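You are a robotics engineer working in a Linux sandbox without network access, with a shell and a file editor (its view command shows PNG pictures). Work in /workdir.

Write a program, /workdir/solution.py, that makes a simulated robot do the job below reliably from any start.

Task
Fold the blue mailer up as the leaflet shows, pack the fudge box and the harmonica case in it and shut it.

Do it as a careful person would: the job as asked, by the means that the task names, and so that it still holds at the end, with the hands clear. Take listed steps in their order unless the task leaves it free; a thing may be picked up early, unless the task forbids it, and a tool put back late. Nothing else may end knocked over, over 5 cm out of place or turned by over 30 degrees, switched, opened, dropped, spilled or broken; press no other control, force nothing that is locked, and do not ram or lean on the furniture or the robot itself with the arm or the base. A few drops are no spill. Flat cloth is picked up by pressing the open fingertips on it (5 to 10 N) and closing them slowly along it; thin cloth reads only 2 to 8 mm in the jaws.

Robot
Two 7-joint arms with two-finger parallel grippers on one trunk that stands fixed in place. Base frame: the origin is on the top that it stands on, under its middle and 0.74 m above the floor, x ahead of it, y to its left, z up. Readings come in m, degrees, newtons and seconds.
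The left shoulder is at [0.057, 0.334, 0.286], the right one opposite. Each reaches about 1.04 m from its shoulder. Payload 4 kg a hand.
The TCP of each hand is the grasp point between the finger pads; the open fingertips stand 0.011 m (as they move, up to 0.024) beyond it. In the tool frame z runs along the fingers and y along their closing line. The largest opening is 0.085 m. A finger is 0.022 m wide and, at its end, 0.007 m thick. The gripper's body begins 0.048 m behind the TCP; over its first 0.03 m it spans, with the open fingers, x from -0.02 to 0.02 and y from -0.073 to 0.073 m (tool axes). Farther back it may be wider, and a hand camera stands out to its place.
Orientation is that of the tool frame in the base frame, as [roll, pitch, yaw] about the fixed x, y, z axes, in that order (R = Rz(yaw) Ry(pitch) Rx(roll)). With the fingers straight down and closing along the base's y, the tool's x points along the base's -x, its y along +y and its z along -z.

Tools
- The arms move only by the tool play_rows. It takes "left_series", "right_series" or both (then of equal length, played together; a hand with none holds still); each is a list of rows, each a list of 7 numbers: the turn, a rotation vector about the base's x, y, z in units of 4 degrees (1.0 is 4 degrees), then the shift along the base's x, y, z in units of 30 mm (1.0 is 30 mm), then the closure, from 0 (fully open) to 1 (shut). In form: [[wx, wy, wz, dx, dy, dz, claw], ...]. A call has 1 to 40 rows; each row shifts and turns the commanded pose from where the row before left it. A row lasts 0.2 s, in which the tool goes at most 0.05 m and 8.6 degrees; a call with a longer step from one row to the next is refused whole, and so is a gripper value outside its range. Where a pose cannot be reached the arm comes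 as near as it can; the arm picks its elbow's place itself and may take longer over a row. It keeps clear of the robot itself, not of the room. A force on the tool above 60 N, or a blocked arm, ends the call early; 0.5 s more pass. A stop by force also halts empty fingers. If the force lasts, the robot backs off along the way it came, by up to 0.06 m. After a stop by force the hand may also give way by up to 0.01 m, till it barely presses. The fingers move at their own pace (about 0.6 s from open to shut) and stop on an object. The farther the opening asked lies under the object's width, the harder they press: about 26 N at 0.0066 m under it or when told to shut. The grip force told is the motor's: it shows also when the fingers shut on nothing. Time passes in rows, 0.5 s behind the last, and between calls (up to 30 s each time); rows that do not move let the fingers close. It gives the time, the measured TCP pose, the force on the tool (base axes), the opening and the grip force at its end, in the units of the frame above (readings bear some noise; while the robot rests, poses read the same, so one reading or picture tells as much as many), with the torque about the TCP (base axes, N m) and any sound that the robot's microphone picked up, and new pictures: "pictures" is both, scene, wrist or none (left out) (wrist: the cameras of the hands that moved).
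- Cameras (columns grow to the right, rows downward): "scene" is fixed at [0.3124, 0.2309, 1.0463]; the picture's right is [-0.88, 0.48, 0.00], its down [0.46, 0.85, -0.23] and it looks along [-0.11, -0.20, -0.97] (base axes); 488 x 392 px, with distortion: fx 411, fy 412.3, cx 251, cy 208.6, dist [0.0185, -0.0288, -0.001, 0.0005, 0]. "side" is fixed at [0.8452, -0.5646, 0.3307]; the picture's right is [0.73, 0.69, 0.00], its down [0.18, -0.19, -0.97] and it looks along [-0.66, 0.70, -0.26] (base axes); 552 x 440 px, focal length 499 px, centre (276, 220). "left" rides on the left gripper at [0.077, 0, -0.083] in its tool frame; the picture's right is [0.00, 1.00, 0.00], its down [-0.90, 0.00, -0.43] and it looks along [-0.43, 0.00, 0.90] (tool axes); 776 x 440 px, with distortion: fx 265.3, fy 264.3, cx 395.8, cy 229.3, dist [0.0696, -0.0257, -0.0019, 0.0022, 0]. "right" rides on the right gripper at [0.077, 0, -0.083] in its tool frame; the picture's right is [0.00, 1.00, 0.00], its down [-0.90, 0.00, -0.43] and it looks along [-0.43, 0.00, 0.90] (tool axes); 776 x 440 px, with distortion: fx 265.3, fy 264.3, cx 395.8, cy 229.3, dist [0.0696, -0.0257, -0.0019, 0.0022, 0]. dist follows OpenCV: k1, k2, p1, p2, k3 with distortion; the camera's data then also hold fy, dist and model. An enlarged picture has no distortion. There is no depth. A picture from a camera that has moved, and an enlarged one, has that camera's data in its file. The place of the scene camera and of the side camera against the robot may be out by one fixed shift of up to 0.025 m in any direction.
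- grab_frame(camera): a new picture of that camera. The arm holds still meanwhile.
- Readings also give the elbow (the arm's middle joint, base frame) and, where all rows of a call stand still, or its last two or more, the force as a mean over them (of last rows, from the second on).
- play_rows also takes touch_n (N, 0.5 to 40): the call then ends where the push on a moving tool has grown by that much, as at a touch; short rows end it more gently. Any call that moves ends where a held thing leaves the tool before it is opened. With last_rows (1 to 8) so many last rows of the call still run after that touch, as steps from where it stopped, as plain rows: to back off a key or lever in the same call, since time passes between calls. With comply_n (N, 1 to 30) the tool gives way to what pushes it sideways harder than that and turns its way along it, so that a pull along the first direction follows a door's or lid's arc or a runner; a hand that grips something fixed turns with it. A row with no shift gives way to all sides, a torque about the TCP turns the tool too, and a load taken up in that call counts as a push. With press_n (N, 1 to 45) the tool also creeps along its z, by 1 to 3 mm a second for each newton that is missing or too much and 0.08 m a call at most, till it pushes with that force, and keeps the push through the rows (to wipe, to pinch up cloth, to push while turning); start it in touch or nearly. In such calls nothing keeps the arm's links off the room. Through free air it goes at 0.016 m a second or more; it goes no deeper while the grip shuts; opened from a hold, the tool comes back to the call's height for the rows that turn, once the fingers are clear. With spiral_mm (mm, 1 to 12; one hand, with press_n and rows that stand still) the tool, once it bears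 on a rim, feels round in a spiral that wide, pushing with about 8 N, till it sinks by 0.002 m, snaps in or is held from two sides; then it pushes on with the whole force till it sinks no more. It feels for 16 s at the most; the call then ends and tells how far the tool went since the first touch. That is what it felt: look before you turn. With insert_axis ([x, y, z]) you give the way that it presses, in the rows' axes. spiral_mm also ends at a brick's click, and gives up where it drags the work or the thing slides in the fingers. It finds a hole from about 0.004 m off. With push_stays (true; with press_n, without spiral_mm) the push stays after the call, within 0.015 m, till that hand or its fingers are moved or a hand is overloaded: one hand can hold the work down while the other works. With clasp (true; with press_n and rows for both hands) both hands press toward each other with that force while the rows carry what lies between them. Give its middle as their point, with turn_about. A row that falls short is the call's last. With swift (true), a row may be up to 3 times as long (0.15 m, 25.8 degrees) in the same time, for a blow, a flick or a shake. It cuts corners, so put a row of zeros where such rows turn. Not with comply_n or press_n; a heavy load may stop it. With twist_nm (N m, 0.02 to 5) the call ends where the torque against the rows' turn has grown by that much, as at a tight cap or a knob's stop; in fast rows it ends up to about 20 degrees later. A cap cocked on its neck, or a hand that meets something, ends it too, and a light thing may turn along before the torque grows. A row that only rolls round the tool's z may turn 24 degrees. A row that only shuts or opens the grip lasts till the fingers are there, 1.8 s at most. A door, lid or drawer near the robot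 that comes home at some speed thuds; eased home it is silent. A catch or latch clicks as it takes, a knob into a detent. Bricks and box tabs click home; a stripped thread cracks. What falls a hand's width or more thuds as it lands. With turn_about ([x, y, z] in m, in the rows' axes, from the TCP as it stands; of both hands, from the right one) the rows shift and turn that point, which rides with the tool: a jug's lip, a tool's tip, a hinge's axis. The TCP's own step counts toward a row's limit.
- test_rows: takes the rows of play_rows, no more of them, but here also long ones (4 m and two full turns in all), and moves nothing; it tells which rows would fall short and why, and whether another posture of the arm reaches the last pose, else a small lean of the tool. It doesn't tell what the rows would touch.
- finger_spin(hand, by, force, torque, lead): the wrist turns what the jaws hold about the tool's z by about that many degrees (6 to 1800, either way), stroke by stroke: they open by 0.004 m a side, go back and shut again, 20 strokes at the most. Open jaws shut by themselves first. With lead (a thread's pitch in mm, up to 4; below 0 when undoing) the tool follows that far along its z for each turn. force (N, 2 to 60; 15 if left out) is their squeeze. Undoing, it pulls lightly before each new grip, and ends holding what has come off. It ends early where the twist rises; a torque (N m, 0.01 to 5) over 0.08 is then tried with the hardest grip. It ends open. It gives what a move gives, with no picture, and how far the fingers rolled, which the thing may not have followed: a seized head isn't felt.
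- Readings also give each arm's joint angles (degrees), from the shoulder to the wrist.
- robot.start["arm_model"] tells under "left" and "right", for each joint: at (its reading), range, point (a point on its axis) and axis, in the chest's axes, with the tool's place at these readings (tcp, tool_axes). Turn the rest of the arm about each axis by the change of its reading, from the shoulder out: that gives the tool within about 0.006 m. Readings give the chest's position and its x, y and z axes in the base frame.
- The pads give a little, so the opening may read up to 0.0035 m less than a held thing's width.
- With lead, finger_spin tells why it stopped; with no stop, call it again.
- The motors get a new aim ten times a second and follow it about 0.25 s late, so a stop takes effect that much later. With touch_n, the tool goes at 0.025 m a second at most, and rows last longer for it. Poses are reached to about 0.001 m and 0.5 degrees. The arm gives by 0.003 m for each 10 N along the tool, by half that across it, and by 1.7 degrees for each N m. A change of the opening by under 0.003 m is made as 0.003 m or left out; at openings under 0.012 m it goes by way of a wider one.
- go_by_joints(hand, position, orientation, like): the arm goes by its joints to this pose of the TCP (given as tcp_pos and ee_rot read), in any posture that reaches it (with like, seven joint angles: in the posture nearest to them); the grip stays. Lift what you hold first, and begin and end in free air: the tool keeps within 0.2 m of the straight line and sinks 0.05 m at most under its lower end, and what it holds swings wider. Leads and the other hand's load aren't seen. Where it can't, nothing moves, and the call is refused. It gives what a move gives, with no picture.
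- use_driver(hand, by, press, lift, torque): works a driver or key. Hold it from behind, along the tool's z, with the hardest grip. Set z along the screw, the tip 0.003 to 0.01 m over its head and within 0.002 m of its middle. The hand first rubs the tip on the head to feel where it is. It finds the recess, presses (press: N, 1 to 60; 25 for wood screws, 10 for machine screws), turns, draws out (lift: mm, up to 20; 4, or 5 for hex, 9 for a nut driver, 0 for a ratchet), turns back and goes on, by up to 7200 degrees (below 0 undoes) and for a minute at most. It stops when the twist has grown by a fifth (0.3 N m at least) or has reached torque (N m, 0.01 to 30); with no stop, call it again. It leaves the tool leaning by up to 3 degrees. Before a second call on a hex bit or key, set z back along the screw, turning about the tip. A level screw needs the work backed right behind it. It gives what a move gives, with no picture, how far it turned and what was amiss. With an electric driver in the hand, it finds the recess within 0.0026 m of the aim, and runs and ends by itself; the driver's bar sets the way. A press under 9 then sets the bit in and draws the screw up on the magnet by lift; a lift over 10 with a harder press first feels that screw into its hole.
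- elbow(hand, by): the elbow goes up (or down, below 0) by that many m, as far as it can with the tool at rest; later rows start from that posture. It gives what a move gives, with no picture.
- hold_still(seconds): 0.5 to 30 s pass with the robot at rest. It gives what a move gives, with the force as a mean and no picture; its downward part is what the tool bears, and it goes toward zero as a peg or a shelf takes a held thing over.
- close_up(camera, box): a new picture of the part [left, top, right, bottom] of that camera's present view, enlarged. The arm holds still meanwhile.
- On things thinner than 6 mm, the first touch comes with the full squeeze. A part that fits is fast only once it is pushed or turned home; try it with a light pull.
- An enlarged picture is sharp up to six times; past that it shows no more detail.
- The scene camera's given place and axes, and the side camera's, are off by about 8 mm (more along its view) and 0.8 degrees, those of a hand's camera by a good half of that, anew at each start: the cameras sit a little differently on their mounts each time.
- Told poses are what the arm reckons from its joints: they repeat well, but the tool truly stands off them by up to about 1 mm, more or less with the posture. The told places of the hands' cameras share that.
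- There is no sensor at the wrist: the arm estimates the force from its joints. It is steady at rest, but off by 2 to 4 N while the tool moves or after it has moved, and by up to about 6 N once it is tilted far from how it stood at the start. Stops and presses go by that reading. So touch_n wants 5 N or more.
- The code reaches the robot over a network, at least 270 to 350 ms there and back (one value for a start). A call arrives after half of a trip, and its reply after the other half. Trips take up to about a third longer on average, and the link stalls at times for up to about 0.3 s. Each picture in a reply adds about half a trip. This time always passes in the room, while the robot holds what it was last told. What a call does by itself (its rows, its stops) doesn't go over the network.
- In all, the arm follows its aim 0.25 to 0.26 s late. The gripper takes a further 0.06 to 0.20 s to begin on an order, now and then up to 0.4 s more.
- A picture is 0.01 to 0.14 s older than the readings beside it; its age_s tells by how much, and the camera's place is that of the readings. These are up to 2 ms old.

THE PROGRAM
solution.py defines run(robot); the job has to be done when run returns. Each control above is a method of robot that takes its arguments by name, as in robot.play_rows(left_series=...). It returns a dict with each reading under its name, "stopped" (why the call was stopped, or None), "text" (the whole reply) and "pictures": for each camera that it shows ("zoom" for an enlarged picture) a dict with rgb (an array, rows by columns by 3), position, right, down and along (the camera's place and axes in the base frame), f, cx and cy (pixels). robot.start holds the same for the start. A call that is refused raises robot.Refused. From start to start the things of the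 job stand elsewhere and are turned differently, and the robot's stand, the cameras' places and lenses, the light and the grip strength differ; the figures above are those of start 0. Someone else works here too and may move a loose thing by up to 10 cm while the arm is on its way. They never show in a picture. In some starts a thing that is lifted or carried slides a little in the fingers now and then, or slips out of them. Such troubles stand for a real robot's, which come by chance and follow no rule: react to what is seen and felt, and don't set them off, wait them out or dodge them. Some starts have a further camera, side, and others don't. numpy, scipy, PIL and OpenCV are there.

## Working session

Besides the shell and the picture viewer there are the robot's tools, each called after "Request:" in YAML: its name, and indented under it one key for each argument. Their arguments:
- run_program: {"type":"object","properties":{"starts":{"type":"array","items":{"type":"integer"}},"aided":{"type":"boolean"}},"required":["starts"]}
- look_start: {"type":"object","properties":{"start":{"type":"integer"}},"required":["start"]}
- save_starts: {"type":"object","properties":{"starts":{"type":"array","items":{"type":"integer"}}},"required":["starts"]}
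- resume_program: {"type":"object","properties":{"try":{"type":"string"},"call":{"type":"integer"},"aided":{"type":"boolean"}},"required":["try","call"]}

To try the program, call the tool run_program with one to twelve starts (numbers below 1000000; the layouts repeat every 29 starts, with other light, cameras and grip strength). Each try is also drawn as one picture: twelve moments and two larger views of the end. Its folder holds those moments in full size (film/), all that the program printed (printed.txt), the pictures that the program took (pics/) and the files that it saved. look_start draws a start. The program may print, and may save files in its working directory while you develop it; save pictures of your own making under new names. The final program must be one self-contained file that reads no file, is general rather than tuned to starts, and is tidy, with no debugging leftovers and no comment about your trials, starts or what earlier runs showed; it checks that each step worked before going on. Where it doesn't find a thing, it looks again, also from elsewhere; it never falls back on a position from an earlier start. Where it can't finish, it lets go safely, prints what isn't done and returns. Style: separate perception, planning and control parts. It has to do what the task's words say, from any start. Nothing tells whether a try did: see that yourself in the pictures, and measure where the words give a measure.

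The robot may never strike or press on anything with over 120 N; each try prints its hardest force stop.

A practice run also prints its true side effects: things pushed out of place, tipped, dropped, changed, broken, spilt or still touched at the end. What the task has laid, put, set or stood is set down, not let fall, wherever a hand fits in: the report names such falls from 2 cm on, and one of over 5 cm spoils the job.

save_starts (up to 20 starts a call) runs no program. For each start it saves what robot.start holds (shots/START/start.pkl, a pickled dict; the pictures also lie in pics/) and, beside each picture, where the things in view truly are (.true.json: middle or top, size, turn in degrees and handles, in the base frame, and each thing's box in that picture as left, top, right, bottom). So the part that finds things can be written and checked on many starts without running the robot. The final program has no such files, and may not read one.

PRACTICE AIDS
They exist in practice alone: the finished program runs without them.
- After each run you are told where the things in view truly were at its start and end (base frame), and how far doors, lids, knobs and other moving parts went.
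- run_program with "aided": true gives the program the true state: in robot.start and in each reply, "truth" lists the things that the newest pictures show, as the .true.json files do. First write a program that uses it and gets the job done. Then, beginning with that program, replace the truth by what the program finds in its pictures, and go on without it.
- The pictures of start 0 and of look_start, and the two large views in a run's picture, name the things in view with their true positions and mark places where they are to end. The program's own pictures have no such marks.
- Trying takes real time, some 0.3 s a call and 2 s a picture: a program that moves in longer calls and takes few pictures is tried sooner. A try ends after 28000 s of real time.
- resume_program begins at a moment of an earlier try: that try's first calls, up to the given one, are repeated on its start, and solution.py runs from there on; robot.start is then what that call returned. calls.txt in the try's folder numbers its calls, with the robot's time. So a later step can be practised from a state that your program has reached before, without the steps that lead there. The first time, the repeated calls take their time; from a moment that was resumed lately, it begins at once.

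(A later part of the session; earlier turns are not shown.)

```bash
cd /workdir; sed -n 1,290p src/c_planning.py
```

```text
# ================================================================================================ planning
# The paths with which a hand takes hold of the mailer and lets it go, and the thickness that it pinches.
Hold = namedtuple("Hold", "take leave thickness", defaults=[None])
# A way of shifting an item. The yaw of its two places is the heading of the grip.
Way = namedtuple("Way", "hand stand lean place goal path")


def interpolate(hand, start, path):
    """The poses that the hand passes, one for each row. It never rolls across the last joint's stop."""
    def heading(pose):
        return bearing(pose.wrist() - SHOULDER[hand]) + pose.roll(hand)

    steps = []
    for goal in (pose.within_reach(hand) for pose in path):
        shift, widening = goal.p - start.p, goal.opening - start.opening
        spin = np.degrees(Rotation.from_matrix(goal.axes @ start.axes.T).as_rotvec())
        if abs(spin[2]) > 60 and abs(heading(goal) - heading(start) - spin[2]) > 180:
            spin -= 360 * unit(spin)
        count = max(np.linalg.norm(shift) / min(0.2 * goal.speed, 0.049), np.linalg.norm(spin) / 8.4,
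                    abs(widening) / min(0.2 * goal.speed, 0.03))
        count = max(1, int(np.ceil(count - 1e-6)))
        for part in np.arange(1, count + 1) / count:
            axes = Rotation.from_rotvec(np.radians(spin * part)).as_matrix() @ start.axes
            steps.append(Pose(start.p + shift * part, axes, start.opening + widening * part, speed=1.0))
        steps += steps[-1:] * round(goal.pause / 0.2)
        start = goal
    return steps


class Side:
    """Waypoints of one hand in the frame of a thing; for the right hand x is mirrored, so x points to the hand's own side."""

    def __init__(self, place, hand="left"):
        self.place, self.hand = place, hand
        self.axes = turn(UP, place[2]) @ np.diag([SIGN[hand], 1.0, 1.0])

    def points(self, points):
        return on_table(self.place, np.multiply(points, (SIGN[self.hand], 1, 1)))

    def patch(self, xs, ys, z=0):
        return self.points(level_grid(np.linspace(*xs, 6), np.linspace(*ys, 6), z))

    def at(self, p, camera=FRONT, forward=0.0, outward=0.0, opening=0.0, finger=None, speed=200, pause=0.0):
        """The tool points down with its camera toward `camera`, and its wrist leans forward and outward by these angles.
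        At p is the middle of the fingertips, or the pad's edge of the finger on side `finger`. Lengths are in mm."""
        lean = turn(OUT, forward) @ turn(BACK, outward)
        z, x = self.axes @ lean @ -UP, self.axes @ lean @ camera
        axes = np.column_stack([x, np.cross(z, x), z])
        offset = vec(0, 0, tip_reach(opening * MM))
        if finger is not None:
            offset[1] = np.sign(axes[:, 1] @ self.axes @ finger) * opening * MM / 2
        return Pose(self.points(p) - axes @ offset, axes, opening * MM, speed * MM, pause)


def hand_beside(place):
    return "left" if place[1] > 0 else "right"


# ---- where the hands wait and look from
def survey_pose(hand, number=0):
    """High over the table: 0, 1 and 2 look at its middle in different ways, 3 at its far end on this side."""
    side = Side(vec(0.27, 0, 90), hand)
    return (side.at((140, 0, 340), forward=10, opening=85), side.at((160, 20, 240), IN, opening=85), over_flap(side),
            side.at((520, 50, 260), compass(-45), opening=85))[number]


def aside(hand):
    return Side(vec(0.27, 0, 90), hand).at((650, 0, 300), compass(-45), opening=85)


def waiting(side):
    return side.at((180, -70, 200), forward=10, opening=85)


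def over_flap(side):
    return side.at((135, 0, 200), OUT, opening=85)


def before_flap(side):
    return side.at((200, -130, 150), compass(-45), opening=85)


def ways_out(here):
    """Where a hand may go first when it gives up its work: straight up, or back along its fingers."""
    return here.shifted(UP * max(0.02, 0.24 - here.p[2]), speed=0.08), here.shifted(-0.11 * here.axes[:, 2], speed=0.08)


# ---- where the work is done
def work_place(edge):
    """Between the arms and well before the post, with most of the base on the table."""
    return vec(min(0.27, edge - 0.02), 0.01, 90)


def rim_margin(place, edge):
    """How far the rim of the front wall lies inside the table's edge, where the finger lifts it."""
    return edge - on_table(place, (40, FRONT_OUTLINE[0][1], 0))[0]


def opening_place(edge):
    """Where the front wall is lifted: with its rim well on the table or clear beyond it."""
    place = work_place(edge)
    margin = rim_margin(place, edge)
    return place + vec(margin - (min(margin, -0.028) if margin < 0.005 else max(margin, 0.038)), 0, 0)


def is_ready(place, edge):
    return is_near(place, opening_place(edge), 0.025, 10) and not -0.015 < rim_margin(place, edge) < 0.025


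def swinging_place(edge):
    """Where the back wall is creased: only that wall has to lie on the table."""
    return work_place(edge + 0.055)


def drawn_out(edge):
    """Where the lid is out from under the post: farther forward or, if the table ends too soon for that, beside it."""
    return vec(0.34, 0.01, 90) if edge > 0.3 else vec(edge + 0.04, 0.135, 90)


class Room:
    """The part of the table that the blank and the fingers pass over on the way from one place to the work place."""
    STEP, ORIGIN = 0.002, vec(-0.4, -0.8)

    def __init__(self, place, edge):
        ready, work = opening_place(edge), work_place(edge)
        out = drawn_out(edge)
        stops = [place, vec(*ready[:2], place[2]), ready, work, swinging_place(edge), out, vec(out[0], *work[1:])]
        shapes = [on_table(between, BLANK) for start, end in zip(stops, stops[1:]) for between in np.linspace(start, end, 20)]
        shapes += [on_table(work, [(-x, -y, 0), (x, -y, 0), (x, y, 0), (-x, y, 0)]) for x, y in ((250, 60), (175, 120))]
        free = np.ones((600, 800), np.uint8)
        for shape in shapes:
            cv2.fillPoly(free, [self.cells(shape)[:, ::-1].copy()], 0)
        self.distance = cv2.distanceTransform(free, cv2.DIST_L2, 5) * self.STEP

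    def cells(self, points):
        return np.clip(np.round((points[..., :2] - self.ORIGIN) / self.STEP), 0, (599, 799)).astype(np.int32)

    def gap(self, item, place):
        top = level_grid(np.linspace(-0.5, 0.5, 13) * item.length, np.linspace(-0.5, 0.5, 3) * item.width, 0)
        return self.distance[tuple(self.cells(on_table(place, top)).reshape(-1, 2).T)].min()


def parking_places(hand, edge):
    """Places before this hand's column, about lengthwise toward it, the handiest first."""
    for y, twist in itertools.product((0.32, 0.35, 0.38, 0.41, 0.44), (0, 25, -25)):
        place = vec(min(0.265, edge - 0.045), SIGN[hand] * y, 0)
        yield vec(*place[:2], bearing(place - SHOULDER[hand]) + twist)


def staging_place(side):
    """Beside the box, far enough from the shoulder for an upright grip."""
    return vec(*side.points((170, 2, 0))[:2], side.place[2] - 90)


# ---- holding the mailer
def press(side, spot, force=35, high=0.12, **stance):
    """Comes down on the card and bears on it."""
    pose = side.at((*spot, CARD), **stance)
    return [pose.at_height(high), pose.at_height(0.012, pause=0.2), pose.at_height(0.002 - force / STIFFNESS, speed=0.04, pause=0.2)]


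def press_hold(side, spot, **stance):
    path = press(side, spot, **stance)
    return Hold(path, [path[0], waiting(side)])


def hold_base(side):
    return press_hold(side, (0, 38), force=32, camera=BACK, forward=-12, opening=85)


def hold_flap(side):
    return press_hold(side, (202, 15), forward=15)


def hold_flap_root(side):
    """Toward the back, so that the mailer cannot tip where its front stands over the table's edge."""
    return press_hold(side, (100, 28), high=0.1, forward=15, opening=60)


def hold_between_ears(side):
    """Like hold_flap_root, but it leaves the front wall room to be bent far over."""
    stance = dict(forward=6, opening=60)
    way = [side.at(p, **stance) for p in ((140, -10, 130), (95, 0, 100), (95, 0, 30), (95, 24, 20))]
    return Hold(way + press(side, (95, 24), high=0.02, **stance), way[::-1] + [waiting(side)])


def hold_ears(side):
    """Draws each ear in, clear of the other one, which sets its wall upright; then pinches both and bears down."""
    def at(y, z, opening, x=85.5, forward=12, **pace):
        return side.at((x, y, z), forward=forward, opening=opening, **pace)

    def both(z, opening, **pace):
        return at(6, z, opening, forward=22, **pace)

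    grip, draw = dict(speed=100, pause=0.8), dict(speed=40, pause=0.8)
    back = [at(25, 110, 50, 90), at(25, 28, 50, 90), at(25, 28, 0, **grip), at(19, 13, 0, **draw), at(19, 13, 40, 88, **grip)]
    front = [at(-17, 28, 40, 88, speed=100), at(-17, 28, 0, **grip), at(-10, 13, 0, **draw), at(-10, 13, 40, 88, **grip)]
    pinch = [both(12, 40, speed=60, pause=0.6), both(12, 0, **grip), both(-3, 0, speed=40)]
    return Hold(back + front + pinch, [both(8, 0, pause=0.6), both(8, 30, **grip), both(108, 30)], CARD)


def hold_side_wall(side):
    def at(y, z, opening, **pace):
        return side.at((85, y, z), forward=24, opening=opening, **pace)

    return Hold([side.at((110, -60, 130), forward=24, opening=35), at(-28, 85, 35), at(-8, 44, 35, speed=80),
                 at(-8, 44, 0, speed=60, pause=0.6), at(-8, 39, 0, speed=30)],
                [at(-8, 43, 0), at(-8, 43, 35, speed=80, pause=0.6), at(-30, 90, 35), side.at((140, -70, 140), forward=25), waiting(side)],
                3 * CARD)


def slide_box(hand, place, goal):
    """Takes the box along by the side wall that this hand pinches."""
    stops = np.linspace(place, place + vec(*(goal - place)[:2], wrap(goal[2] - place[2])), 4)
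    return [hold_side_wall(Side(stop, hand)).take[-1].shifted(0.004 * UP, speed=0.05, pause=0.2) for stop in stops]


def hold_rim(side):
    """Bears on the side wall's top, clear of the closing lid."""
    def at(z, **pace):
        return side.at((92, 8, z), compass(-30), forward=30, outward=20, **pace)

    return Hold([at(120), at(78), at(56, speed=30)], [at(78, speed=60), at(120), waiting(side)])


def drag(place, edge):
    """For each hand that takes part, the paths down onto the flat blank and on with it toward the opening place.
    Fingertips slip on card for about half the way, so they aim beyond it. Turning takes both hands."""
    goal = opening_place(edge)
    error = vec(*(goal - place)[:2], wrap(goal[2] - place[2]))
    far = np.hypot(*error[:2]) > 0.03
    stroke = 1.7 * error * (1, 1, 0 if far else 1)
    stroke /= max(1, np.hypot(*stroke[:2]) / 0.15, abs(stroke[2]) / 35)
    paths = {}
    for hand in [OTHER[hand_beside(place)]] if far else HANDS:
        spot = (0 if far else 105, max(0, (goal[0] - edge) / MM + 55))
        poses = [press(Side(place + part * stroke, hand), spot, force=14, high=0.06, forward=10) for part in np.linspace(-0.25, 0.75, 5)]
        paths[hand] = poses[0], [down.shifted(speed=0.06) for _, _, down in poses[1:]] + [poses[-1][-1], poses[-1][0]]
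    return paths


# ---- front and back wall
def lift_front(side):
    """One finger bears against the front wall's rim and takes it up along its arc."""
    def rim(angle, radius, dz=0, **pace):
        return side.at((40, -54 - radius * cos(angle), radius * sin(angle) + dz), OUT, forward=6, opening=55, finger=FRONT, **pace)

    return ([rim(0, 72, 60), rim(0, 72, 12, pause=0.6), rim(0, 72, -2.5, speed=30), rim(0, 57, -2.5, speed=20)]
            + [rim(angle, 57, dz, speed=40) for angle, dz in ((5, -2.5), (15, -2), (30, -2))]
            + [rim(50, 57, -2, speed=40, pause=1.0), rim(35, 62), rim(25, 80), rim(25, 80, 50)])


def bend_front(side, farthest, pause):
    """The shut fingers get behind the raised front wall and bend it over."""
    def at(angle, radius=50, dz=0, **pace):
        return side.at((30, -62 - radius * cos(angle), radius * sin(angle) + 1 + dz), forward=20, **pace)

    over = [at(*stop, speed=55) for stop in ((20, 58), (35, 54), (50, 52), (70, 50), (90, 50), (105, 50), (120, 50), (130, 50))]
    rest = 0.5 * farthest - 10
    back = [at(angle, 52, speed=80) for angle in np.linspace(farthest - 10, rest, 5)]
    return [at(20, 85, 50), at(9, 80), at(9, 68, pause=0.6)] + over + [at(farthest, speed=30, pause=pause)] + back + [at(rest, 52, 70)]


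def front_grip(side, opening=0, lean=0, up=38, tilt=0, **pace):
    """Pinches the front wall `up` mm above its foot, while the base is tilted about the back wall's crease."""
    p = (45, 54 - 108 * cos(tilt) - up * sin(lean), 108 * sin(tilt) + up * cos(lean) + 1.5)
    return side.at(p, OUT, forward=lean, opening=opening, **pace)


def pinch_front(side):
    return [front_grip(side, 45, 25, 100), front_grip(side, 45, 25, speed=80), front_grip(side, 20, 25, speed=60),
            front_grip(side, 0, 25, speed=50, pause=0.6), front_grip(side, 0, 8)]


def hold_back_wall(side):
    stance = dict(camera=BACK, forward=-10)
    return Hold([side.at((65, 108, 40), **stance)] + press(side, (65, 108), force=30, high=0.03, **stance),
                [side.at((65, 108, 30), **stance), side.at((85, 108, 150), BACK), side.at((200, 0, 180), IN, forward=15)])


def swing_base(side):
    """The lid lies under the post, so the back wall is creased by swinging the base up against it."""
    up = [front_grip(side, lean=5, tilt=10, speed=80)] + [front_grip(side, tilt=tilt, speed=80) for tilt in (20, 30, 45, 60, 75, 86)]
    return up + [front_grip(side, tilt=99, speed=40, pause=4.4)] + [front_grip(side, tilt=tilt, speed=80) for tilt in (85, 70, 55)]


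def free_lid(side, out):
    """Draws the blank out to where the lid can spring up, and lays it back."""
```

```bash
cd /workdir; sed -n 290,521p src/c_planning.py
```

```text
    """Draws the blank out to where the lid can spring up, and lays it back."""
    far, before = (Side(place, side.hand) for place in (out, vec(out[0], *side.place[1:])))
    return ([front_grip(far, tilt=tilt, speed=100) for tilt in (55, 40, 25, 12, 5)]
            + [front_grip(before, tilt=5, speed=80), front_grip(side, tilt=6, speed=80), front_grip(side, lean=10, speed=50)])


def leave_front(side):
    return [front_grip(side, 0, 30), front_grip(side, 50, 40, speed=60, pause=0.2), front_grip(side, 50, 40, 100)]


def bend_back(side):
    """The shut fingers get behind the lid, leaning away from the post, follow it down to the back wall and bend that far over."""
    def at(angle, radius=None, dz=0, **pace):
        y, z = (226 * cos(angle), 226 * sin(angle) - 22) if radius is None else (radius * cos(angle), radius * sin(angle))
        lean = np.clip((90 - angle) / 45, 0, 1)
        return side.at((50 + 6 * lean, 66 + y, z + dz), compass(-45), 5 * lean, 11 * lean, **pace)

    way = [at(angle, speed=80) for angle in (60, 75, 90)]
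    way += [at(angle, radius, speed=80) for angle, radius in ((105, 204), (120, 200), (132, 190), (133, 120), (132, 60))]
    return ([side.at((60, -40, 230), compass(-45), forward=10), at(50, dz=70), at(35, dz=85), at(35, pause=0.6), at(45, speed=80)]
            + way + [at(140, 58, speed=40), at(147, 56, speed=30, pause=4.4)]
            + [pose.shifted(speed=0.1) for pose in way[:1:-1]] + [at(70), at(70, dz=70), side.at((80, -60, 270), compass(-45), forward=10)])


# ---- ears and side walls
def bend_front_ear(side):
    def at(fold, z=9, radius=39, **pace):
        p = (85 + radius * cos(fold) + 11 * sin(fold), -56 + radius * sin(fold) - 11 * cos(fold), z)
        return side.at(p, compass(90 + max(fold, 10)), (24 if fold < 90 else 16) * cos(fold), 18 * sin(max(fold, 0)), **pace)

    return ([side.at((140, -100, 100), IN, forward=20), at(-60, 85, 55), at(-60, 9, 55), at(-30)]
            + [at(fold, speed=60) for fold in (0, 20, 45, 70, 95, 120, 135)] + [at(148, speed=40, pause=3.8)]
            + [at(fold, speed=80) for fold in (135, 120, 95, 65)] + [at(65, 110, pause=0.4)])


def bend_back_ear(side):
    def at(p, lean, **pace):
        return side.at(p, compass(-45), 0.75 * lean, 0.6 * lean, **pace)

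    def ear(fold, lean, z, **pace):
        return at((85 + 39 * cos(fold) + 11 * sin(fold), 59 - 39 * sin(fold) + 11 * cos(fold), z), lean, **pace)

    way = ((0, 42, 28), (20, 40, 28), (45, 35, 28), (70, 30, 31), (95, 22, 31), (115, 20, 28), (130, 18, 17))
    back = ((130, 18, 16), (115, 20, 28), (95, 22, 32), (70, 25, 32))
    return ([at((150, -20, 110), 25), at((165, 40, 60), 38), at((158, 100, 28), 42), at((118, 100, 28), 42, speed=60, pause=0.6)]
            + [ear(*stop, speed=60) for stop in way] + [ear(148, 15, 10, speed=40, pause=3.8)]
            + [ear(*stop, speed=80) for stop in back] + [at((130, 10, 35), 25), at((140, 0, 100), 15)])


def raise_side_wall(side):
    """Lifts the inner wall by its rim, pinches it and pulls the outer wall upright with it."""
    def at(x, z, opening=55, finger=OUT, forward=10, outward=0, **pace):
        return side.at((x, -3, z), FRONT, forward, outward, opening, finger, **pace)

    def rim(angle, radius, dz=0, **pace):
        return at(158 + radius * cos(angle), radius * sin(angle) + dz, forward=12, outward=5, **pace)

    def held(angle, opening=0, **pace):
        return at(88.2 + 71.5 * cos(angle), 44 + 64 * sin(angle), opening, None, **pace)

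    return ([at(200, 120), rim(0, 75, 60), rim(0, 75).at_height(0.008), rim(0, 75, speed=30).at_height(-0.0025),
             rim(0, 58, speed=20).at_height(-0.0025, pause=0.6)]
            + [rim(angle, radius, speed=40) for angle, radius in ((5, 58), (15, 58), (30, 58), (50, 59))]
            + [rim(65, 61, speed=40, pause=1.0), rim(50, 70, speed=80), rim(35, 80), rim(25, 80, -24, pause=0.8)]
            + [rim(angle, 66, -22, speed=50) for angle in (27, 37, 50, 70)]
            + [at(162, 44, speed=50, pause=0.8), at(162, 44, 14, speed=60), held(0, speed=40, pause=0.8)],
            [held(angle, speed=60) for angle in (15, 30, 45, 60, 75)]
            + [held(89, speed=40, pause=2.8), held(70, speed=80), held(55, speed=80), held(55, 30, pause=0.8),
               at(140, 130, 30, None, speed=80)])


def roll_side_wall(side):
    """The inner finger sweeps the inner wall over the ears and down; the outer one keeps the outer wall upright."""
    def at(x, z, opening, y=28, forward=36, speed=60, pause=0.0):
        return side.at((x, y, z), forward=forward, opening=opening, finger=IN, speed=speed, pause=pause)

    return [at(180, 135, 30, 0, 15, 200), at(180, 92, 30, 10, speed=200), at(140, 95, 40), at(105, 102, 55), at(80, 99, 65),
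            at(62, 84, 65, pause=0.8), at(59, 72, 65), at(58, 58, 65, pause=0.8), at(58, 54, 32, speed=30, pause=0.4),
            at(58, 40, 32, speed=40), at(60, 27, 30, speed=40, pause=0.8), astride(side, 22, 16, 20), astride(side, 14, 16, 20)]


def astride(side, z, opening, speed=100, pause=0.0):
    """The fingers on both faces of the rolled wall; between them the links bear on its top."""
    return side.at((84, 28, z), forward=36, opening=opening, speed=speed, pause=pause)


def leave_side_wall(side):
    return [astride(side, 22, 0, pause=0.6), astride(side, 22, 30, 200, 0.8), side.at((84, 8, 122), forward=36, opening=30)]


# ---- lid
def on_lid(angle, distance, behind=0.0):
    """y and z of a point of the lid, which is upright at 0 degrees and shut at 90."""
    return LID_HINGE + distance * vec(-sin(angle), cos(angle)) + behind * vec(cos(angle), sin(angle))


def on_tuck(angle, fold, distance, behind=0.0):
    return on_lid(angle, LID_DEPTH) + on_lid(angle + fold, distance, behind) - LID_HINGE


def bend_wing(side):
    def at(p, forward, outward, **pace):
        return side.at(p, compass(-45), forward, outward, **pace)

    def wing(fold, lid, forward, outward, **pace):
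        p = (77 + 42 * cos(fold) + 11 * sin(fold), *on_lid(lid, 50, 11 * cos(fold) - 42 * sin(fold)))
        return at(p, forward, outward, **pace)

    way = ((0, 0, 28, 25), (20, 8, 28, 25), (45, 8, 28, 23), (70, 4, 28, 20), (95, 0, 30, 18), (120, -4, 32, 16), (145, -8, 32, 15))
    return ([at((165, 0, 130), 28, 22), at((165, 85, 120), 28, 25), at((122, 85, 118), 28, 25, speed=80, pause=0.6)]
            + [wing(*stop, speed=60) for stop in way] + [wing(176, -20, 32, 15, speed=40, pause=3.8)]
            + [wing(*stop, speed=80) for stop in way[:2:-1]] + [at((140, -30, 130), 28, 15)])


def crease_tuck(side):
    """The path to the pinch on the tuck, and the one that bends it over while the lid leans back."""
    def at(lid, fold, opening=0, distance=25, **pace):
        return side.at((35, *on_tuck(lid, fold, distance)), IN, lid + fold, 15, opening, **pace)

    return ([side.at((120, -10, 260), compass(-120), forward=10, opening=60), at(-8, 0, 60, 90), at(-8, 0, 60, speed=80),
             at(-8, 0, speed=60, pause=0.6)],
            [at(lid, fold, speed=60) for lid, fold in np.linspace((-8, 0), (-42, 108), 9)[1:]] + [at(-42, 108, pause=3.8)]
            + [at(lid, fold, speed=80) for lid, fold in np.linspace((-42, 108), (-24, 62), 4)[1:]]
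            + [at(-24, 62, 40, speed=80, pause=0.6), at(-24, 62, 40, 90), side.at((170, -40, 240), forward=15, opening=40)])


def close_lid(side):
    """One finger brings the lid down; the other bends the tuck under and leads it in behind the front wall."""
    def one(lid, distance, forward=0, opening=85, dz=0, **pace):
        y, z = on_lid(lid, distance, CARD / 2)
        return side.at((28, y, z + dz), IN, forward, 12, opening, BACK, **pace)

    def both(lid, fold, distance, down_tuck, speed):
        span = on_lid(lid, distance, CARD / 2) - on_tuck(lid, fold, down_tuck, CARD / 2)
        return one(lid, distance, bearing(span), np.linalg.norm(span), speed=speed)

    return ([side.at((120, -10, 260), compass(-120), opening=85), one(-38, 112, dz=80), one(-38, 112, speed=80, pause=0.6)]
            + [one(lid, distance, speed=80) for lid, distance in ((-20, 95), (0, 92), (15, 90), (30, 88))]
            + [one(42, 86, -8, speed=60), one(52, 84, -10, speed=60), one(52, 84, -10, 55, speed=60, pause=0.8)]
            + [both(52, *stop, 40) for stop in ((68, 80, 40), (85, 72, 40), (100, 65, 39), (110, 62, 38))]
            + [both(52, 110, 62, 38, 40).shifted(pause=0.8)]
            + [both(*stop, 30) for stop in ((57, 109, 62, 34), (63, 107, 63, 28), (71, 103, 66, 21))]
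            + [both(71, 103, 66, 21, 30).shifted(pause=0.8), one(73, 68, 10, 65, speed=40), one(78, 78, 5, 75, speed=40),
               one(84, 85, 0, 75, speed=40), one(90, 85, 0, 75, -2, speed=20, pause=3.8), one(90, 85, 0, 75, 15, speed=30),
               one(90, 85, 0, 75, 90), waiting(side)])


def push_back(side, distance):
    """The open fingers push the shut box toward the robot by its front wall."""
    def at(y, z, **pace):
        return side.at((0, y, z), forward=25, opening=85, **pace)

    return [at(-130, 150), at(-100, 18), at(-78, 18, speed=60), at(distance / MM - 70, 18, speed=30, pause=0.4),
            at(-100, 18), at(-130, 150)]


# ---- the items
def item_grip(item, place, lean, gap=-6, dz=0, back=0, **pace):
    """Fingers on the item's long sides, `gap` mm wider than it; the wrist leans toward the item's heading.
    A far lean, which an item close to the shoulder needs, takes it nearer to that end."""
    tips = (np.clip(4 * (lean - 33), 0, 30), 0, dz + (3 + 11 * sin(lean) if lean else 12))
    pose = Side(place).at(tips, OUT, outward=lean, opening=item.width + gap, **pace)
    return pose.shifted(-pose.axes[:, 2] * back * MM, pause=pose.pause)


def over_item(item, place, lean):
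    return item_grip(item, place, lean, 22, back=110)


def carry(item, place, goal, lean, edge):
    """Low over the table, round the column of the arm on that side."""
    column = SHOULDER[hand_beside(goal)]

    def polar(place):
        offset = place[:2] - column[:2]
        return vec(np.linalg.norm(offset), bearing(offset), place[2])

    start, end = polar(place), polar(goal)
    end[2] = start[2] + end[1] - start[1] + wrap(end[2] - end[1] - start[2] + start[1])
    way = []
    for radius, angle, yaw in np.linspace(start, end, 9):
        x, y, _ = column + radius * compass(angle)
        way.append(vec(min(x, max(edge - 0.03, place[0], goal[0])), y, yaw))
    return [item_grip(item, where, lean, dz=15, speed=80) for where in way]


def item_balls(item, place):
    reach = (item.length - item.width) / 2 + 5
    return rod(*on_table(place, [(-reach, 0, 0), (reach, 0, 0)]), (item.width / 2 + 3) * MM)


def box_balls(place):
    """The room that the folded box takes with its lid open."""
    lines = [(68, y, 48, 23) for y in (-35, -12, 12, 35)] + [(50, 50, 110, 45), (50, 85, 160, 45), (45, 80, 200, 45)]
    return np.vstack([rod(*on_table(place, [(-x, y, z), (x, y, z)]), radius * MM) for x, y, z, radius in lines])


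def is_passable(hand, poses, obstacles):
    for pose in poses:
        elbow = pose.elbow(hand)
        balls = np.vstack([pose.balls(), rod(elbow, pose.wrist(), 0.048), rod(elbow, (elbow + SHOULDER[hand]) / 2, 0.05)])
        gap = np.min(cdist(balls[:, :3], obstacles[:, :3]) - balls[:, 3:] - obstacles[:, 3])
        if gap < 0.006 or not LEAST_SPAN + 0.006 < np.linalg.norm(pose.wrist() - SHOULDER[hand]) < MOST_SPAN or abs(pose.roll(hand)) > 150:
            return False
    return True


def arm_balls(hand, pose):
    return np.vstack([rod(SHOULDER[hand], pose.elbow(hand), 0.06), rod(pose.elbow(hand), pose.wrist(), 0.06), pose.balls()])


def ways_to_shift(stands, item, place, goal, edge, obstacles):
    """The ways in which the item can be taken to the goal, the most upright grips first.
    `stands` has for each hand that may do it the poses of both hands beforehand."""
    for lean, hand, turns in itertools.product(range(0, 49, 3), stands, itertools.product((0, 180), repeat=2)):
        here, there = (vec(*where[:2], wrap(where[2] + half_turn)) for where, half_turn in zip((place, goal), turns))
        path = [over_item(item, here, lean), item_grip(item, here, lean, 22), *carry(item, here, there, lean, edge),
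                item_grip(item, there, lean), over_item(item, there, lean)]
        around = np.vstack([obstacles, arm_balls(OTHER[hand], stands[hand][OTHER[hand]])])
        if is_passable(hand, path, around) and is_passable(hand, interpolate(hand, stands[hand][hand], path[:1]), around):
            yield Way(hand, stands[hand], lean, here, there, path)


def into_box(side, item, place, depth):
    """The paths that bring the item over the box, down into it till the fingertips are at height `depth`, and the hand out again."""
    def at(z, y=0, gap=-6, **pace):
        return side.at((0, y, z), IN, opening=item.width + gap, **pace)

    return ([item_grip(item, place, 0, dz=103, speed=100), side.at((110, -25, 115), compass(-120), opening=item.width - 6, speed=100),
             at(115, -20, speed=100), at(80, -6, speed=80)],
            [at(depth + 8, speed=60), at(depth, speed=30)],
            [at(depth, gap=4, speed=40, pause=0.8), at(80, -6, 4, speed=80), at(120, -30, 4), waiting(side)])
```

```bash
cd /workdir; cat src/d_control.py
```

```text
# ================================================================================================ control
class Hands:
    """Plays waypoints on both arms and keeps track of what they were last told."""

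    def __init__(self, robot):
        self.robot, self.reply, self.sounds = robot, robot.start, ""
        self.aim = {hand: self.measured(hand) for hand in HANDS}

    def measured(self, hand):
        axes = Rotation.from_euler("xyz", self.reply[hand + "_ee_rot"], degrees=True).as_matrix()
        return Pose(self.reply[hand + "_tcp_pos"], axes, float(np.clip(self.reply[hand + "_opening"], 0, MAX_OPENING)))

    def opening(self, hand):
        return self.reply[hand + "_opening"] / MM

    def force(self, hand):
        return np.array(self.reply[hand + "_ft_force"], float)

    def elbow(self, hand):
        return np.array(self.reply[hand + "_elbow"], float)

    def crossed_first(self):
        """Both hands, beginning with the one that is farther over on the other's side."""
        return sorted(HANDS, key=lambda hand: SIGN[hand] * self.aim[hand].p[1])

    def resync(self):
        """A call that ends early leaves both arms aimed at where they stand."""
        for hand in HANDS:
            self.aim[hand] = self.measured(hand).shifted(opening=self.aim[hand].opening)

    @staticmethod
    def rows(poses):
        return [[*(np.degrees(Rotation.from_matrix(after.axes @ before.axes.T).as_rotvec()) / 4).tolist(),
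                 *((after.p - before.p) / 0.03).tolist(), float(np.clip(1 - after.opening / MAX_OPENING, 0, 1))]
                for before, after in zip(poses, poses[1:])]

    def can_play(self, hand, path):
        poses = [self.aim[hand]] + interpolate(hand, self.aim[hand], [pose.shifted(speed=1.0) for pose in path])
        picks = np.unique(np.linspace(0, len(poses) - 1, 41).round().astype(int))
        reply = self.robot.test_rows(**{hand + "_series": self.rows([poses[k] for k in picks])})
        return "short by" not in reply["text"]

    def paired(self, paths):
        """Equally many steps for both hands. A hand without a path gets steps too, so that it keeps any push."""
        steps = {hand: interpolate(hand, self.aim[hand], paths[hand] or [self.aim[hand]]) for hand in HANDS}
        count = max(len(poses) for poses in steps.values())
        return {hand: poses + poses[-1:] * (count - len(poses)) for hand, poses in steps.items()}

    def move(self, left=(), right=(), carrying=False, **options):
        """Plays a path on either hand or both. Returns whether a touch that was asked for ended it."""
        steps, self.sounds = self.paired({"left": left, "right": right}), ""
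        while steps["left"]:
            played = min(len(steps["left"]), 40)
            series = {hand + "_series": self.rows([self.aim[hand]] + steps[hand][:played]) for hand in HANDS}
            self.reply = self.robot.play_rows(**series, **options)
            self.sounds += " ".join(re.findall(r"heard: (.*)", self.reply["text"])) + " "
            self.aim = {hand: steps[hand][played - 1].shifted(speed=0.2) for hand in HANDS}
            stopped = self.reply["stopped"] or ("out of reach" if "out of reach" in self.reply["text"] else "")
            if not stopped:
                steps = {hand: poses[played:] for hand, poses in steps.items()}
                continue
            self.resync()
            if "as was asked" in stopped:
                return True
            require("left the tool" in stopped and not carrying, stopped.split(";")[0])
            row = re.search(r"row (\d+)", stopped)
            played = min(int(row.group(1)), played) if row else played
            steps = self.paired({hand: poses[played - 1:] for hand, poses in steps.items()})
        return False

    def move_one(self, hand, path, **options):
        return self.move(**{hand: path}, **options)

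    def go_by_joints(self, hand, goal):
        """Brings the arm to the pose with its elbow up."""
        heading = bearing(goal.wrist() - SHOULDER[hand])
        self.reply = self.robot.go_by_joints(
            hand=hand, position=goal.p.tolist(), like=[-heading, 5, 0, 100, 0, 80, -goal.roll(hand)],
            orientation=Rotation.from_matrix(goal.axes).as_euler("xyz", degrees=True).tolist())
        self.resync()
        require(not self.reply["stopped"], "the arm was stopped")
        self.aim[hand] = goal.shifted(opening=self.aim[hand].opening)

    def escape(self, hand, exits, goal):
        """Goes to the goal by the first of the exits that leads there; failing that, on from one of them by the joints."""
        for first in exits:
            if self.can_play(hand, [first, goal]):
                self.move_one(hand, [first, goal])
                return
        self.move_one(hand, [first for first in exits if self.can_play(hand, [first])][:1])
        self.go_by_joints(hand, goal)
```

```bash
cd /workdir; cat src/e_job.py
```

```text
# ================================================================================================ the job
class Job:
    """The steps in the leaflet's order. Each one checks its result and raises Trouble if that is not there."""

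    def __init__(self, robot):
        self.robot = robot
        self.hands = Hands(robot)
        self.eyes = Eyes(robot, self.hands)
        self.place = self.edge = None       # of the mailer; x of the table's front edge
        self.items = {}                     # where each item was last seen
        self.holds = {}                     # for each hand that holds the mailer: its plan and the path to let go
        self.carried = {}                   # the item that a hand has taken

    def steps(self):
        return [("laying the blank ready", self.lay_ready), ("lifting the front wall", self.open_front),
                ("creasing the back wall", self.crease_back), ("standing the back wall up", self.stand_back),
                ("standing the front wall up", self.stand_front),
                *((f"turning in the {hand} ears", lambda hand=hand: self.turn_ears(hand)) for hand in HANDS),
                *((f"rolling in the {hand} side wall", lambda hand=hand: self.fold_side(hand)) for hand in HANDS),
                *((f"turning in the {hand} lid wing", lambda hand=hand: self.turn_wing(hand)) for hand in HANDS),
                ("creasing the tuck", self.bend_tuck),
                ("packing the fudge box", lambda: self.pack(FUDGE, 24)),
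                ("packing the harmonica case", lambda: self.pack(HARMONICA, 37)),
                ("shutting the lid", self.shut), ("pushing the box back from the table's edge", self.secure)]

    def run(self):
        steps = self.steps()
        for number, (name, step) in enumerate(steps):
            if not self.attempt(name, step):
                print("Not done: " + ", ".join(name for name, _ in steps[number:]) + ".")
                return

    def attempt(self, name, step, tries=4):
        for number in range(tries):
            try:
                if number and self.place is not None:
                    self.locate_anew()
                step()
                return True
            except (Trouble, self.robot.Refused) as trouble:
                print(f"Trouble in {name}: {trouble}")
                self.withdraw()
        return False

    # ---- hands
    def side(self, hand):
        return Side(self.place, hand)

    def hold(self, hand, plan):
        """This hand holds the mailer as `plan` says; then the other one lets go."""
        if hand not in self.holds or self.holds[hand][0] is not plan:
            self.let_go(hand)
            take, leave, thickness = plan(self.side(hand))
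            self.hands.move_one(hand, take)
            if thickness:
                self.require_pinch(hand, "the wall", thickness)
            self.holds[hand] = plan, leave
        self.let_go(OTHER[hand])

    def let_go(self, hand):
        if hand in self.holds:
            self.hands.move_one(hand, self.holds.pop(hand)[1])

    def is_pinching(self, hand, thickness):
        return -1.2 - thickness / 15 < self.hands.opening(hand) - thickness < 4.5

    def require_pinch(self, hand, what, thickness=CARD):
        require(self.is_pinching(hand, thickness), f"{what} is not between the fingers")

    def withdraw(self):
        """Sets down what is carried, opens both hands and takes them up and away."""
        self.holds.clear()
        for hand in self.hands.crossed_first():
            try:
                item = self.carried.pop(hand, None)
                if item and self.is_pinching(hand, item.width):
                    self.hands.move_one(hand, [self.hands.aim[hand].at_height(0.002, speed=0.05)], touch_n=10)
                here = self.hands.measured(hand)
                wide = min(item.width * MM + 0.008 if item else here.opening + 0.025, MAX_OPENING)
                self.hands.move_one(hand, [here.shifted(opening=wide, pause=0.6)])
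                self.hands.escape(hand, ways_out(self.hands.aim[hand]), survey_pose(hand))
            except (Trouble, self.robot.Refused) as trouble:
                print(f"Trouble in withdrawing the {hand} hand: {trouble}")

    # ---- looking
    def look(self, hand, pose):
        self.hands.move_one(hand, [pose])
        return self.eyes.view(hand)

    def look_with_both(self, pose_of):
        self.hands.move(*([pose_of(hand)] for hand in HANDS))
        return [self.eyes.view(hand) for hand in HANDS]

    def settle(self, place, share, least=0.45):
        require(share > least, "the mailer is not where it was")
        self.place = place

    def locate(self, sights, reach=0.024, least=0.45):
        rough = search_near(sights, self.place, reach)
        place, share = fit_place(sights, rough, 0.006)
        self.settle(place, share if is_near(place, rough, 0.02, 8) else 0, least)

    def locate_by_flap(self, hand):
        view = self.look(hand, over_flap(self.side(hand)))
        self.locate([(view, flat_edges(FLAP_OUTLINE, [SIGN[hand]]))])
        return view

    def locate_box(self):
        views = self.look_with_both(lambda hand: waiting(self.side(hand)))
        self.locate([(view, box_edges(view, self.place)) for view in views], 0.04)
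        return views

    def ready_box(self):
        """Lets go of the folded box and finds it. If it has left the work place, slides it back by a side wall."""
        for hand in HANDS:
            self.let_go(hand)
        self.locate_box()
        goal = work_place(self.edge)
        if not is_near(self.place, goal, 0.025, 8):
            hand = hand_beside(self.place)
            self.hold(hand, hold_side_wall)
            self.hands.move_one(hand, slide_box(hand, self.place, goal))
            self.place = goal
            self.holds[hand] = None, hold_side_wall(self.side(hand)).leave
            self.let_go(hand)
            self.locate_box()

    def locate_anew(self):
        """Searches widely for the mailer, however far it is folded."""
        views = self.look_with_both(survey_pose)
        self.locate([(view, edges) for view in views for edges in (flat_edges(FLAP_OUTLINE), box_edges(view, self.place))], 0.12, 0.2)

    def require_bare(self, view, points, what):
        require(view.blue_share(points) < 0.3, f"{what} has not stayed up")

    def find_blank(self, views, calibrate=False):
        sights = [(view, flat_edges(HALF_BLANK)) for view in views]
        rough, _ = fit_place(sights, search_blank(views), 0.02)
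        self.settle(*fit_place(sights, rough, 0.016, calibrate))

    def looks_at_table(self):
        """Pictures from one place after another."""
        for number in (0, 3, 1):
            views = self.look_with_both(lambda hand: survey_pose(hand, number))
            self.hands.move(*([survey_pose(hand)] for hand in HANDS))
            yield views
        yield [self.eyes.view("scene")]

    def find_items(self, items, views=(), so_far=UNSEEN):
        """Looks on till all these items are plain to see on the table; failing that, takes the best sight of each."""
        table = ((self.edge - 0.05) / 2, 0), ((self.edge + 0.05) / 2, 0.56)
        best = dict.fromkeys(items, so_far)
        for views in itertools.chain([views], self.looks_at_table()):
            for item, view in itertools.product(items, views):
                best[item] = plainer(best[item], match_item(view, item, *table))
            if all(sight.contrast > PLAIN for sight in best.values()):
                break
        for item, sight in best.items():
            require(sight.contrast > FAINT, f"the {item.name} is not to be seen")
            self.items[item] = sight.place

    # ---- making ready
    def survey(self):
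        """Finds the flat blank. Seeing it in several ways also tells how each camera sits on its hand."""
        views = [view for number in (2, 0, 1) for view in self.look_with_both(lambda hand: survey_pose(hand, number))]
        self.find_blank(views, calibrate=True)
        return views[2:]

    def take_stock(self):
        for hand in self.hands.crossed_first():
            self.hands.go_by_joints(hand, survey_pose(hand))
        views = self.survey()
        self.edge = table_edge(views[2:])
        self.find_items(ITEMS, views)

    def lay_ready(self):
        """Takes the items out of the way and slides the blank to where both hands can work on it."""
        self.take_stock()
        for _ in range(20):
            room, ready = Room(self.place, self.edge), is_ready(self.place, self.edge)
            hindering = [item for item in ITEMS if room.gap(item, self.items[item]) < 0.008 or ready and not self.is_handy(item)]
            if hindering:
                self.park(hindering[0], room)
            elif ready:
                self.survey()
                self.hold_blank()
                return
            else:
                self.slide_blank()
            self.find_blank(self.look_with_both(survey_pose))
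        raise Trouble("the blank does not come to its place")

    def hold_blank(self):
        self.hands.move(*([before_flap(self.side(hand))] for hand in HANDS))
        self.hold("right", hold_base)
        self.locate([(self.eyes.view("left"), flat_edges(HALF_BLANK))])

    def slide_blank(self):
        paths = drag(self.place, self.edge)
        self.hands.move(**{hand: paths[hand][0][:1] if hand in paths else [aside(hand)] for hand in HANDS})
        self.hands.move(**{hand: down[1:] for hand, (down, _) in paths.items()})
        self.hands.move(**{hand: on + [survey_pose(hand)] for hand, (_, on) in paths.items()})

    def ways(self, item, goal, stands, obstacles=STAND):
        others = [item_balls(other, place) for other, place in self.items.items() if other != item]
        return ways_to_shift(stands, item, self.items[item], goal, self.edge, np.vstack([obstacles, *others]))

    def ways_to_stage(self, item, box):
        hand = hand_beside(self.items[item])
        stands = {hand: {hand: waiting(Side(box, hand)), OTHER[hand]: aside(OTHER[hand])}}
        return self.ways(item, staging_place(Side(box, hand)), stands, np.vstack([STAND, box_balls(box)]))

    def is_handy(self, item):
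        """Whether the item can be fetched with ease from where it lies once the box stands."""
        way = next(self.ways_to_stage(item, work_place(self.edge)), None)
        return way is not None and way.lean <= 30

    def park(self, item, room):
        hand = hand_beside(self.items[item])
        goals = [place for place in parking_places(hand, self.edge) if room.gap(item, place) > 0.015]
        require(goals, f"there is no room for the {item.name}")
        stands = {each: {each: survey_pose(each), OTHER[each]: aside(OTHER[each])} for each in (hand, OTHER[hand])}
        self.shift(item, lambda: (way for goal in goals for way in self.ways(item, goal, stands)))

    # ---- the items
    def sight_item(self, hand, item, place, lean):
        """A close look from over the item and, if that leaves doubt, looks from elsewhere. Returns its place, with the heading kept."""
        stand, sight = dict(self.hands.aim), UNSEEN
        for back in (110, 190):
            view = self.look(hand, item_grip(item, place, lean, 22, back=back))
            sight = plainer(sight, match_item(view, item, place[:2], (0.11, 0.11)))
            if sight.contrast > PLAIN:
                self.items[item] = sight.place
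                break
        else:
            self.hands.move_one(hand, [over_item(item, place, lean), stand[hand]])
            self.find_items([item], so_far=sight)
            self.take_stand(hand, stand)
        return aligned(self.items[item], place)

    def grip_item(self, hand, item, place, lean):
        del self.items[item]
        self.hands.move_one(hand, [over_item(item, place, lean), item_grip(item, place, lean, 22, back=28)])
        require(not self.hands.move_one(hand, [item_grip(item, place, lean, 22, speed=25)], touch_n=12), f"the fingers met the {item.name}")
        self.hands.move_one(hand, [item_grip(item, place, lean, speed=60, pause=0.6)])
        self.require_pinch(hand, f"the {item.name}", item.width)
        self.carried[hand] = item

    def shift(self, item, ways):
        """Sets the item down at another place on the table, in the first of the `ways` that the arm can go."""
        for _ in range(3):
            way = next((way for way in ways() if self.try_way(way)), None)
            require(way is not None, f"the {item.name} cannot be reached")
            place = self.sight_item(way.hand, item, way.place, way.lean)
            if is_near(place, way.place, 0.008, 5):
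                break
            self.take_stand(way.hand, way.stand)
        require(is_near(place, way.place, 0.03, 20), f"the {item.name} has been moved")
        hand, lean, goal = way.hand, way.lean, way.goal
        self.grip_item(hand, item, place, lean)
        self.hands.move_one(hand, carry(item, place, goal, lean, self.edge), carrying=True)
        self.hands.move_one(hand, [item_grip(item, goal, lean, speed=25)], carrying=True, touch_n=10)
        here = self.hands.aim[hand]
        self.hands.move_one(hand, [here.shifted(opening=(item.width + 22) * MM, speed=0.06, pause=0.4), over_item(item, goal, lean)])
        self.items[self.carried.pop(hand)] = goal
        self.hands.move_one(hand, [way.stand[hand]])

    def take_stand(self, hand, stand):
        """Both hands go to their poses, this one last."""
        for each in (OTHER[hand], hand):
            if np.linalg.norm(self.hands.aim[each].p - stand[each].p) > 0.005:
                self.hands.move_one(each, [stand[each]])

    def try_way(self, way):
        self.take_stand(way.hand, way.stand)
        return self.hands.can_play(way.hand, way.path)

    def pack(self, item, depth):
        """Lays the item in the box, with the fingertips `depth` mm over the table."""
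        self.ready_box()
        if item not in self.items:
            if self.is_packed("right", item):
                return
            self.find_items([item])
        hand = hand_beside(self.items[item])
        side = self.side(hand)
        if not is_near(aligned(self.items[item], staging_place(side)), staging_place(side), 0.015, 15):
            self.shift(item, lambda: self.ways_to_stage(item, self.place))
        place = self.sight_item(hand, item, staging_place(side), 0)
        require(is_near(place, staging_place(side), 0.025, 25), f"the {item.name} has been moved")
        self.grip_item(hand, item, place, 0)
        over, down, away = into_box(side, item, place, depth)
        self.hands.move_one(hand, over + down, carrying=True)
        self.hands.move_one(hand, away)
        del self.carried[hand]
        require(self.is_packed(hand, item), f"the {item.name} is not in the box")

    def is_packed(self, hand, item):
        """Looks into the box from several places, as the item may glare."""
        side = self.side(hand)
        views = (self.look(hand, side.at((x, y, 230), opening=85, forward=-8)) for x, y in ((0, -10), (35, -40), (-35, -40)))
        packed = any(share_inside(view, item, self.place) > 0.15 for view in views)
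        self.hands.move_one(hand, [waiting(side)])
        return packed

    # ---- folding
    def open_front(self):
        if not self.holds:
            self.hold_blank()
        side = self.side("left")
        self.hands.move(left=lift_front(side) + bend_front(side, 130, 0.8))
        self.require_bare(self.look("left", before_flap(side)), side.patch((30, 80), (-114, -102)), "the front wall")

    def crease_back(self):
        self.hold("right", hold_base)
        self.hands.move(left=pinch_front(self.side("left")))
        self.require_pinch("left", "the front wall")
        del self.holds["right"]
        self.hands.move(right=[self.hands.aim["right"].shifted(0.03 * UP)])
        self.place = swinging_place(self.edge)
        side = self.side("left")
        take, leave, _ = hold_back_wall(self.side("right"))
        self.hands.move(left=[front_grip(side, lean=8, speed=60)], right=take[:1])
        self.hands.move(right=take[1:])
        self.hands.move(left=swing_base(side))
        self.require_pinch("left", "the front wall")
        self.hands.move(right=leave)
        self.place = work_place(self.edge)
        side = self.side("left")
        self.hands.move(left=free_lid(side, drawn_out(self.edge)))
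        self.hold("right", hold_flap)
        self.hands.move(left=leave_front(side))
        self.require_bare(self.locate_by_flap("left"), side.patch((112, 128), (170, 192)), "the lid")

    def stand_back(self):
        self.hold("right", hold_flap)
        side = self.side("left")
        self.hands.move(left=bend_back(side))
        self.require_bare(self.locate_by_flap("left"), side.patch((88, 110), (92, 98)), "the back wall")

    def stand_front(self):
        self.hold("right", hold_between_ears)
        side = self.side("left")
        self.hands.move(left=[side.at((120, -140, 150), forward=20)] + bend_front(side, 149, 4.4))
        self.require_bare(self.locate_by_flap("left"), side.patch((88, 110), (-101, -95)), "the front wall")

    def turn_ears(self, hand):
        self.hold(OTHER[hand], hold_between_ears if hand == "left" else hold_flap_root)
        self.locate_by_flap(hand)
        side = self.side(hand)
        self.hands.move_one(hand, [waiting(side)] + bend_front_ear(side) + bend_back_ear(side))
        view = self.locate_by_flap(hand)
        for name, ys in (("front", (-74, -64)), ("back", (64, 74))):
            self.require_bare(view, side.patch((98, 114), ys), f"the {name} ear")

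    def brace(self):
        """The right hand sets the front and back wall upright by their ears and keeps them so."""
        if not self.holds:
            self.locate_by_flap("left")
            self.hold("left", hold_flap_root)
            self.locate_by_flap("right")
        self.hold("right", hold_ears)
        view, side = self.locate_by_flap("left"), self.side("left")
        self.require_bare(view, side.patch((112, 124), (73, 77), 120), "the back wall")
        self.require_bare(view, side.patch((45, 75), (-65, -62), 60), "the front wall")

    def fold_side(self, hand):
        if hand == "left":
            self.brace()
        else:
            if "left" not in self.holds:
                self.locate_by_flap("right")
                self.hold("left", hold_side_wall)
            self.let_go("right")
            self.locate_by_flap("right")
        side = self.side(hand)
        to_pinch, upright = raise_side_wall(side)
        self.hands.move_one(hand, to_pinch)
        self.require_pinch(hand, "the inner wall")
        self.hands.move_one(hand, upright + roll_side_wall(side))
        self.seat(side)

    def seat(self, side):
        """Squeezes the rolled wall, bears down on it and lets it spring open under that load, till both tabs click into their slots."""
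        hand, clicks = side.hand, self.hands.sounds.count("click")
        for push in (34, 34, 38, 42, 46, 46):
            self.hands.move_one(hand, [astride(side, 14, 14, 30), astride(side, 14, 0, pause=0.8)])
            clicks += self.hands.sounds.count("click")
            z = 14 - np.clip((push - self.hands.force(hand)[2]) / 2.3, 4, 15)
            self.hands.move_one(hand, [astride(side, z, 0, 25, pause=0.4), astride(side, z - 1, 13, pause=0.8)])
            clicks += self.hands.sounds.count("click")
            if clicks >= 2:
                self.hands.move_one(hand, [astride(side, z + 2, 13), astride(side, z + 2, 0, pause=0.8)])
                self.holds[hand] = None, leave_side_wall(side)
                return
        raise Trouble("the tabs have not clicked")

    def turn_wing(self, hand):
        if hand == "left" or not self.holds:
            self.ready_box()
        self.hold(OTHER[hand], hold_side_wall)
        side = self.side(hand)
        self.hands.move_one(hand, bend_wing(side))
        self.require_bare(self.look(hand, over_flap(side)), side.patch((108, 124), (66, 74), 125), "the wing")
        self.hands.move_one(hand, [waiting(side)])

    def bend_tuck(self):
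        if not self.holds:
            self.ready_box()
        self.hold("left", hold_side_wall)
        to_pinch, over = crease_tuck(self.side("right"))
        self.hands.move(right=to_pinch)
        self.require_pinch("right", "the tuck")
        self.hands.move(right=over)

    def shut(self):
        self.ready_box()
        self.hold("left", hold_rim)
        self.hands.move(right=close_lid(self.side("right")))
        self.let_go("left")
        self.robot.hold_still(seconds=3)
        require(max(stray_blue(view, self.place) for view in self.locate_box()) < 0.03, "the lid has not stayed shut")

    def secure(self):
        overhang = on_table(self.place, (0, BOX[0, 1], 0))[0] - self.edge
        if overhang > 0:
            self.hands.move(left=[Side(self.place).at((260, -70, 220), forward=10, opening=85)],
                            right=push_back(self.side("right"), overhang + 0.01))
            self.place = self.place - vec(overhang + 0.01, 0, 0)
            self.locate_box()


def run(robot):
    Job(robot).run()
```

```bash
cd /workdir; ls runs | tail -30; ls runs/081_start420 runs/081_start420/pics | tail -60; sed -n 140,185p runs/081_start420/calls.txt | cut -c1-250; cat runs/081_start420/printed.txt
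```

```text
077_start404
077_start405
077_start406
077_start407
077_start408
077_start409
077_start410
078_start369
078_start398
078_start427
079_start398
080_start398
081_start411
081_start412
081_start413
081_start414
081_start415
081_start416
081_start417
081_start418
081_start419
081_start420
081_start421
081_start456
082_start412
083_start412
084_start412
085_start412
086_start412
087_start412
168_left.json
168_left.png
169_right.json
169_right.png
174_right.json
174_right.png
183_right.json
183_right.png
196_left.json
196_left.png
197_right.json
197_right.png
199_left.json
199_left.png
200_right.json
200_right.png
202_right.json
202_right.png
205_left.json
205_left.png
206_right.json
206_right.png
211_left.json
211_left.png
220_left.json
220_left.png
228_left.json
228_left.png
231_left.json
231_left.png
232_right.json
232_right.png
237_left.json
237_left.png
238_right.json
238_right.png
247_left.json
247_left.png
248_right.json
248_right.png
257_left.json
257_left.png
258_right.json
258_right.png
260_left.json
260_left.png
261_right.json
261_right.png
272_left.json
272_left.png
273_right.json
273_right.png
281_left.json
281_left.png
282_right.json
282_right.png
290_left.json
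290_left.png
291_right.json
291_right.png
140 542.1 s play_rows
141 544.9 s play_rows
142 546.9 s play_rows
143 551.1 s play_rows
144 552.5 s play_rows
145 555.9 s play_rows
146 557.5 s play_rows
147 558.9 s play_rows
148 559.2 s grab_frame
149 561.2 s play_rows
150 563.2 s play_rows
151 565.2 s play_rows
152 569.1 s play_rows
153 570.9 s play_rows
154 571.2 s test_rows
155 575.2 s play_rows
156 576.8 s play_rows
157 577.1 s test_rows
158 581.1 s play_rows
159 582.1 s play_rows
160 582.4 s grab_frame
161 582.9 s grab_frame
162 589.7 s play_rows
163 590.0 s grab_frame
164 590.5 s grab_frame
165 592.7 s play_rows
166 593.0 s grab_frame
167 595.1 s play_rows
168 596.1 s play_rows
169 596.4 s grab_frame
170 596.9 s grab_frame
171 600.7 s play_rows
172 601.0 s test_rows
173 603.6 s play_rows
174 603.9 s grab_frame
175 605.9 s play_rows
176 607.8 s play_rows
177 609.9 s play_rows
178 614.0 s play_rows
179 615.4 s play_rows
180 618.8 s play_rows
181 620.2 s play_rows
182 621.6 s play_rows
183 621.9 s grab_frame
184 623.9 s play_rows
185 625.9 s play_rows
Trouble in packing the fudge box: stopped in row 16 (right hand): the held thing left the tool
Trouble in shutting the lid: the lid has not stayed shut
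Trouble in shutting the lid: the lid has not stayed shut
Trouble in shutting the lid: the mailer is not where it was
Trouble in shutting the lid: the mailer is not where it was
Not done: shutting the lid, pushing the box back from the table's edge.
```

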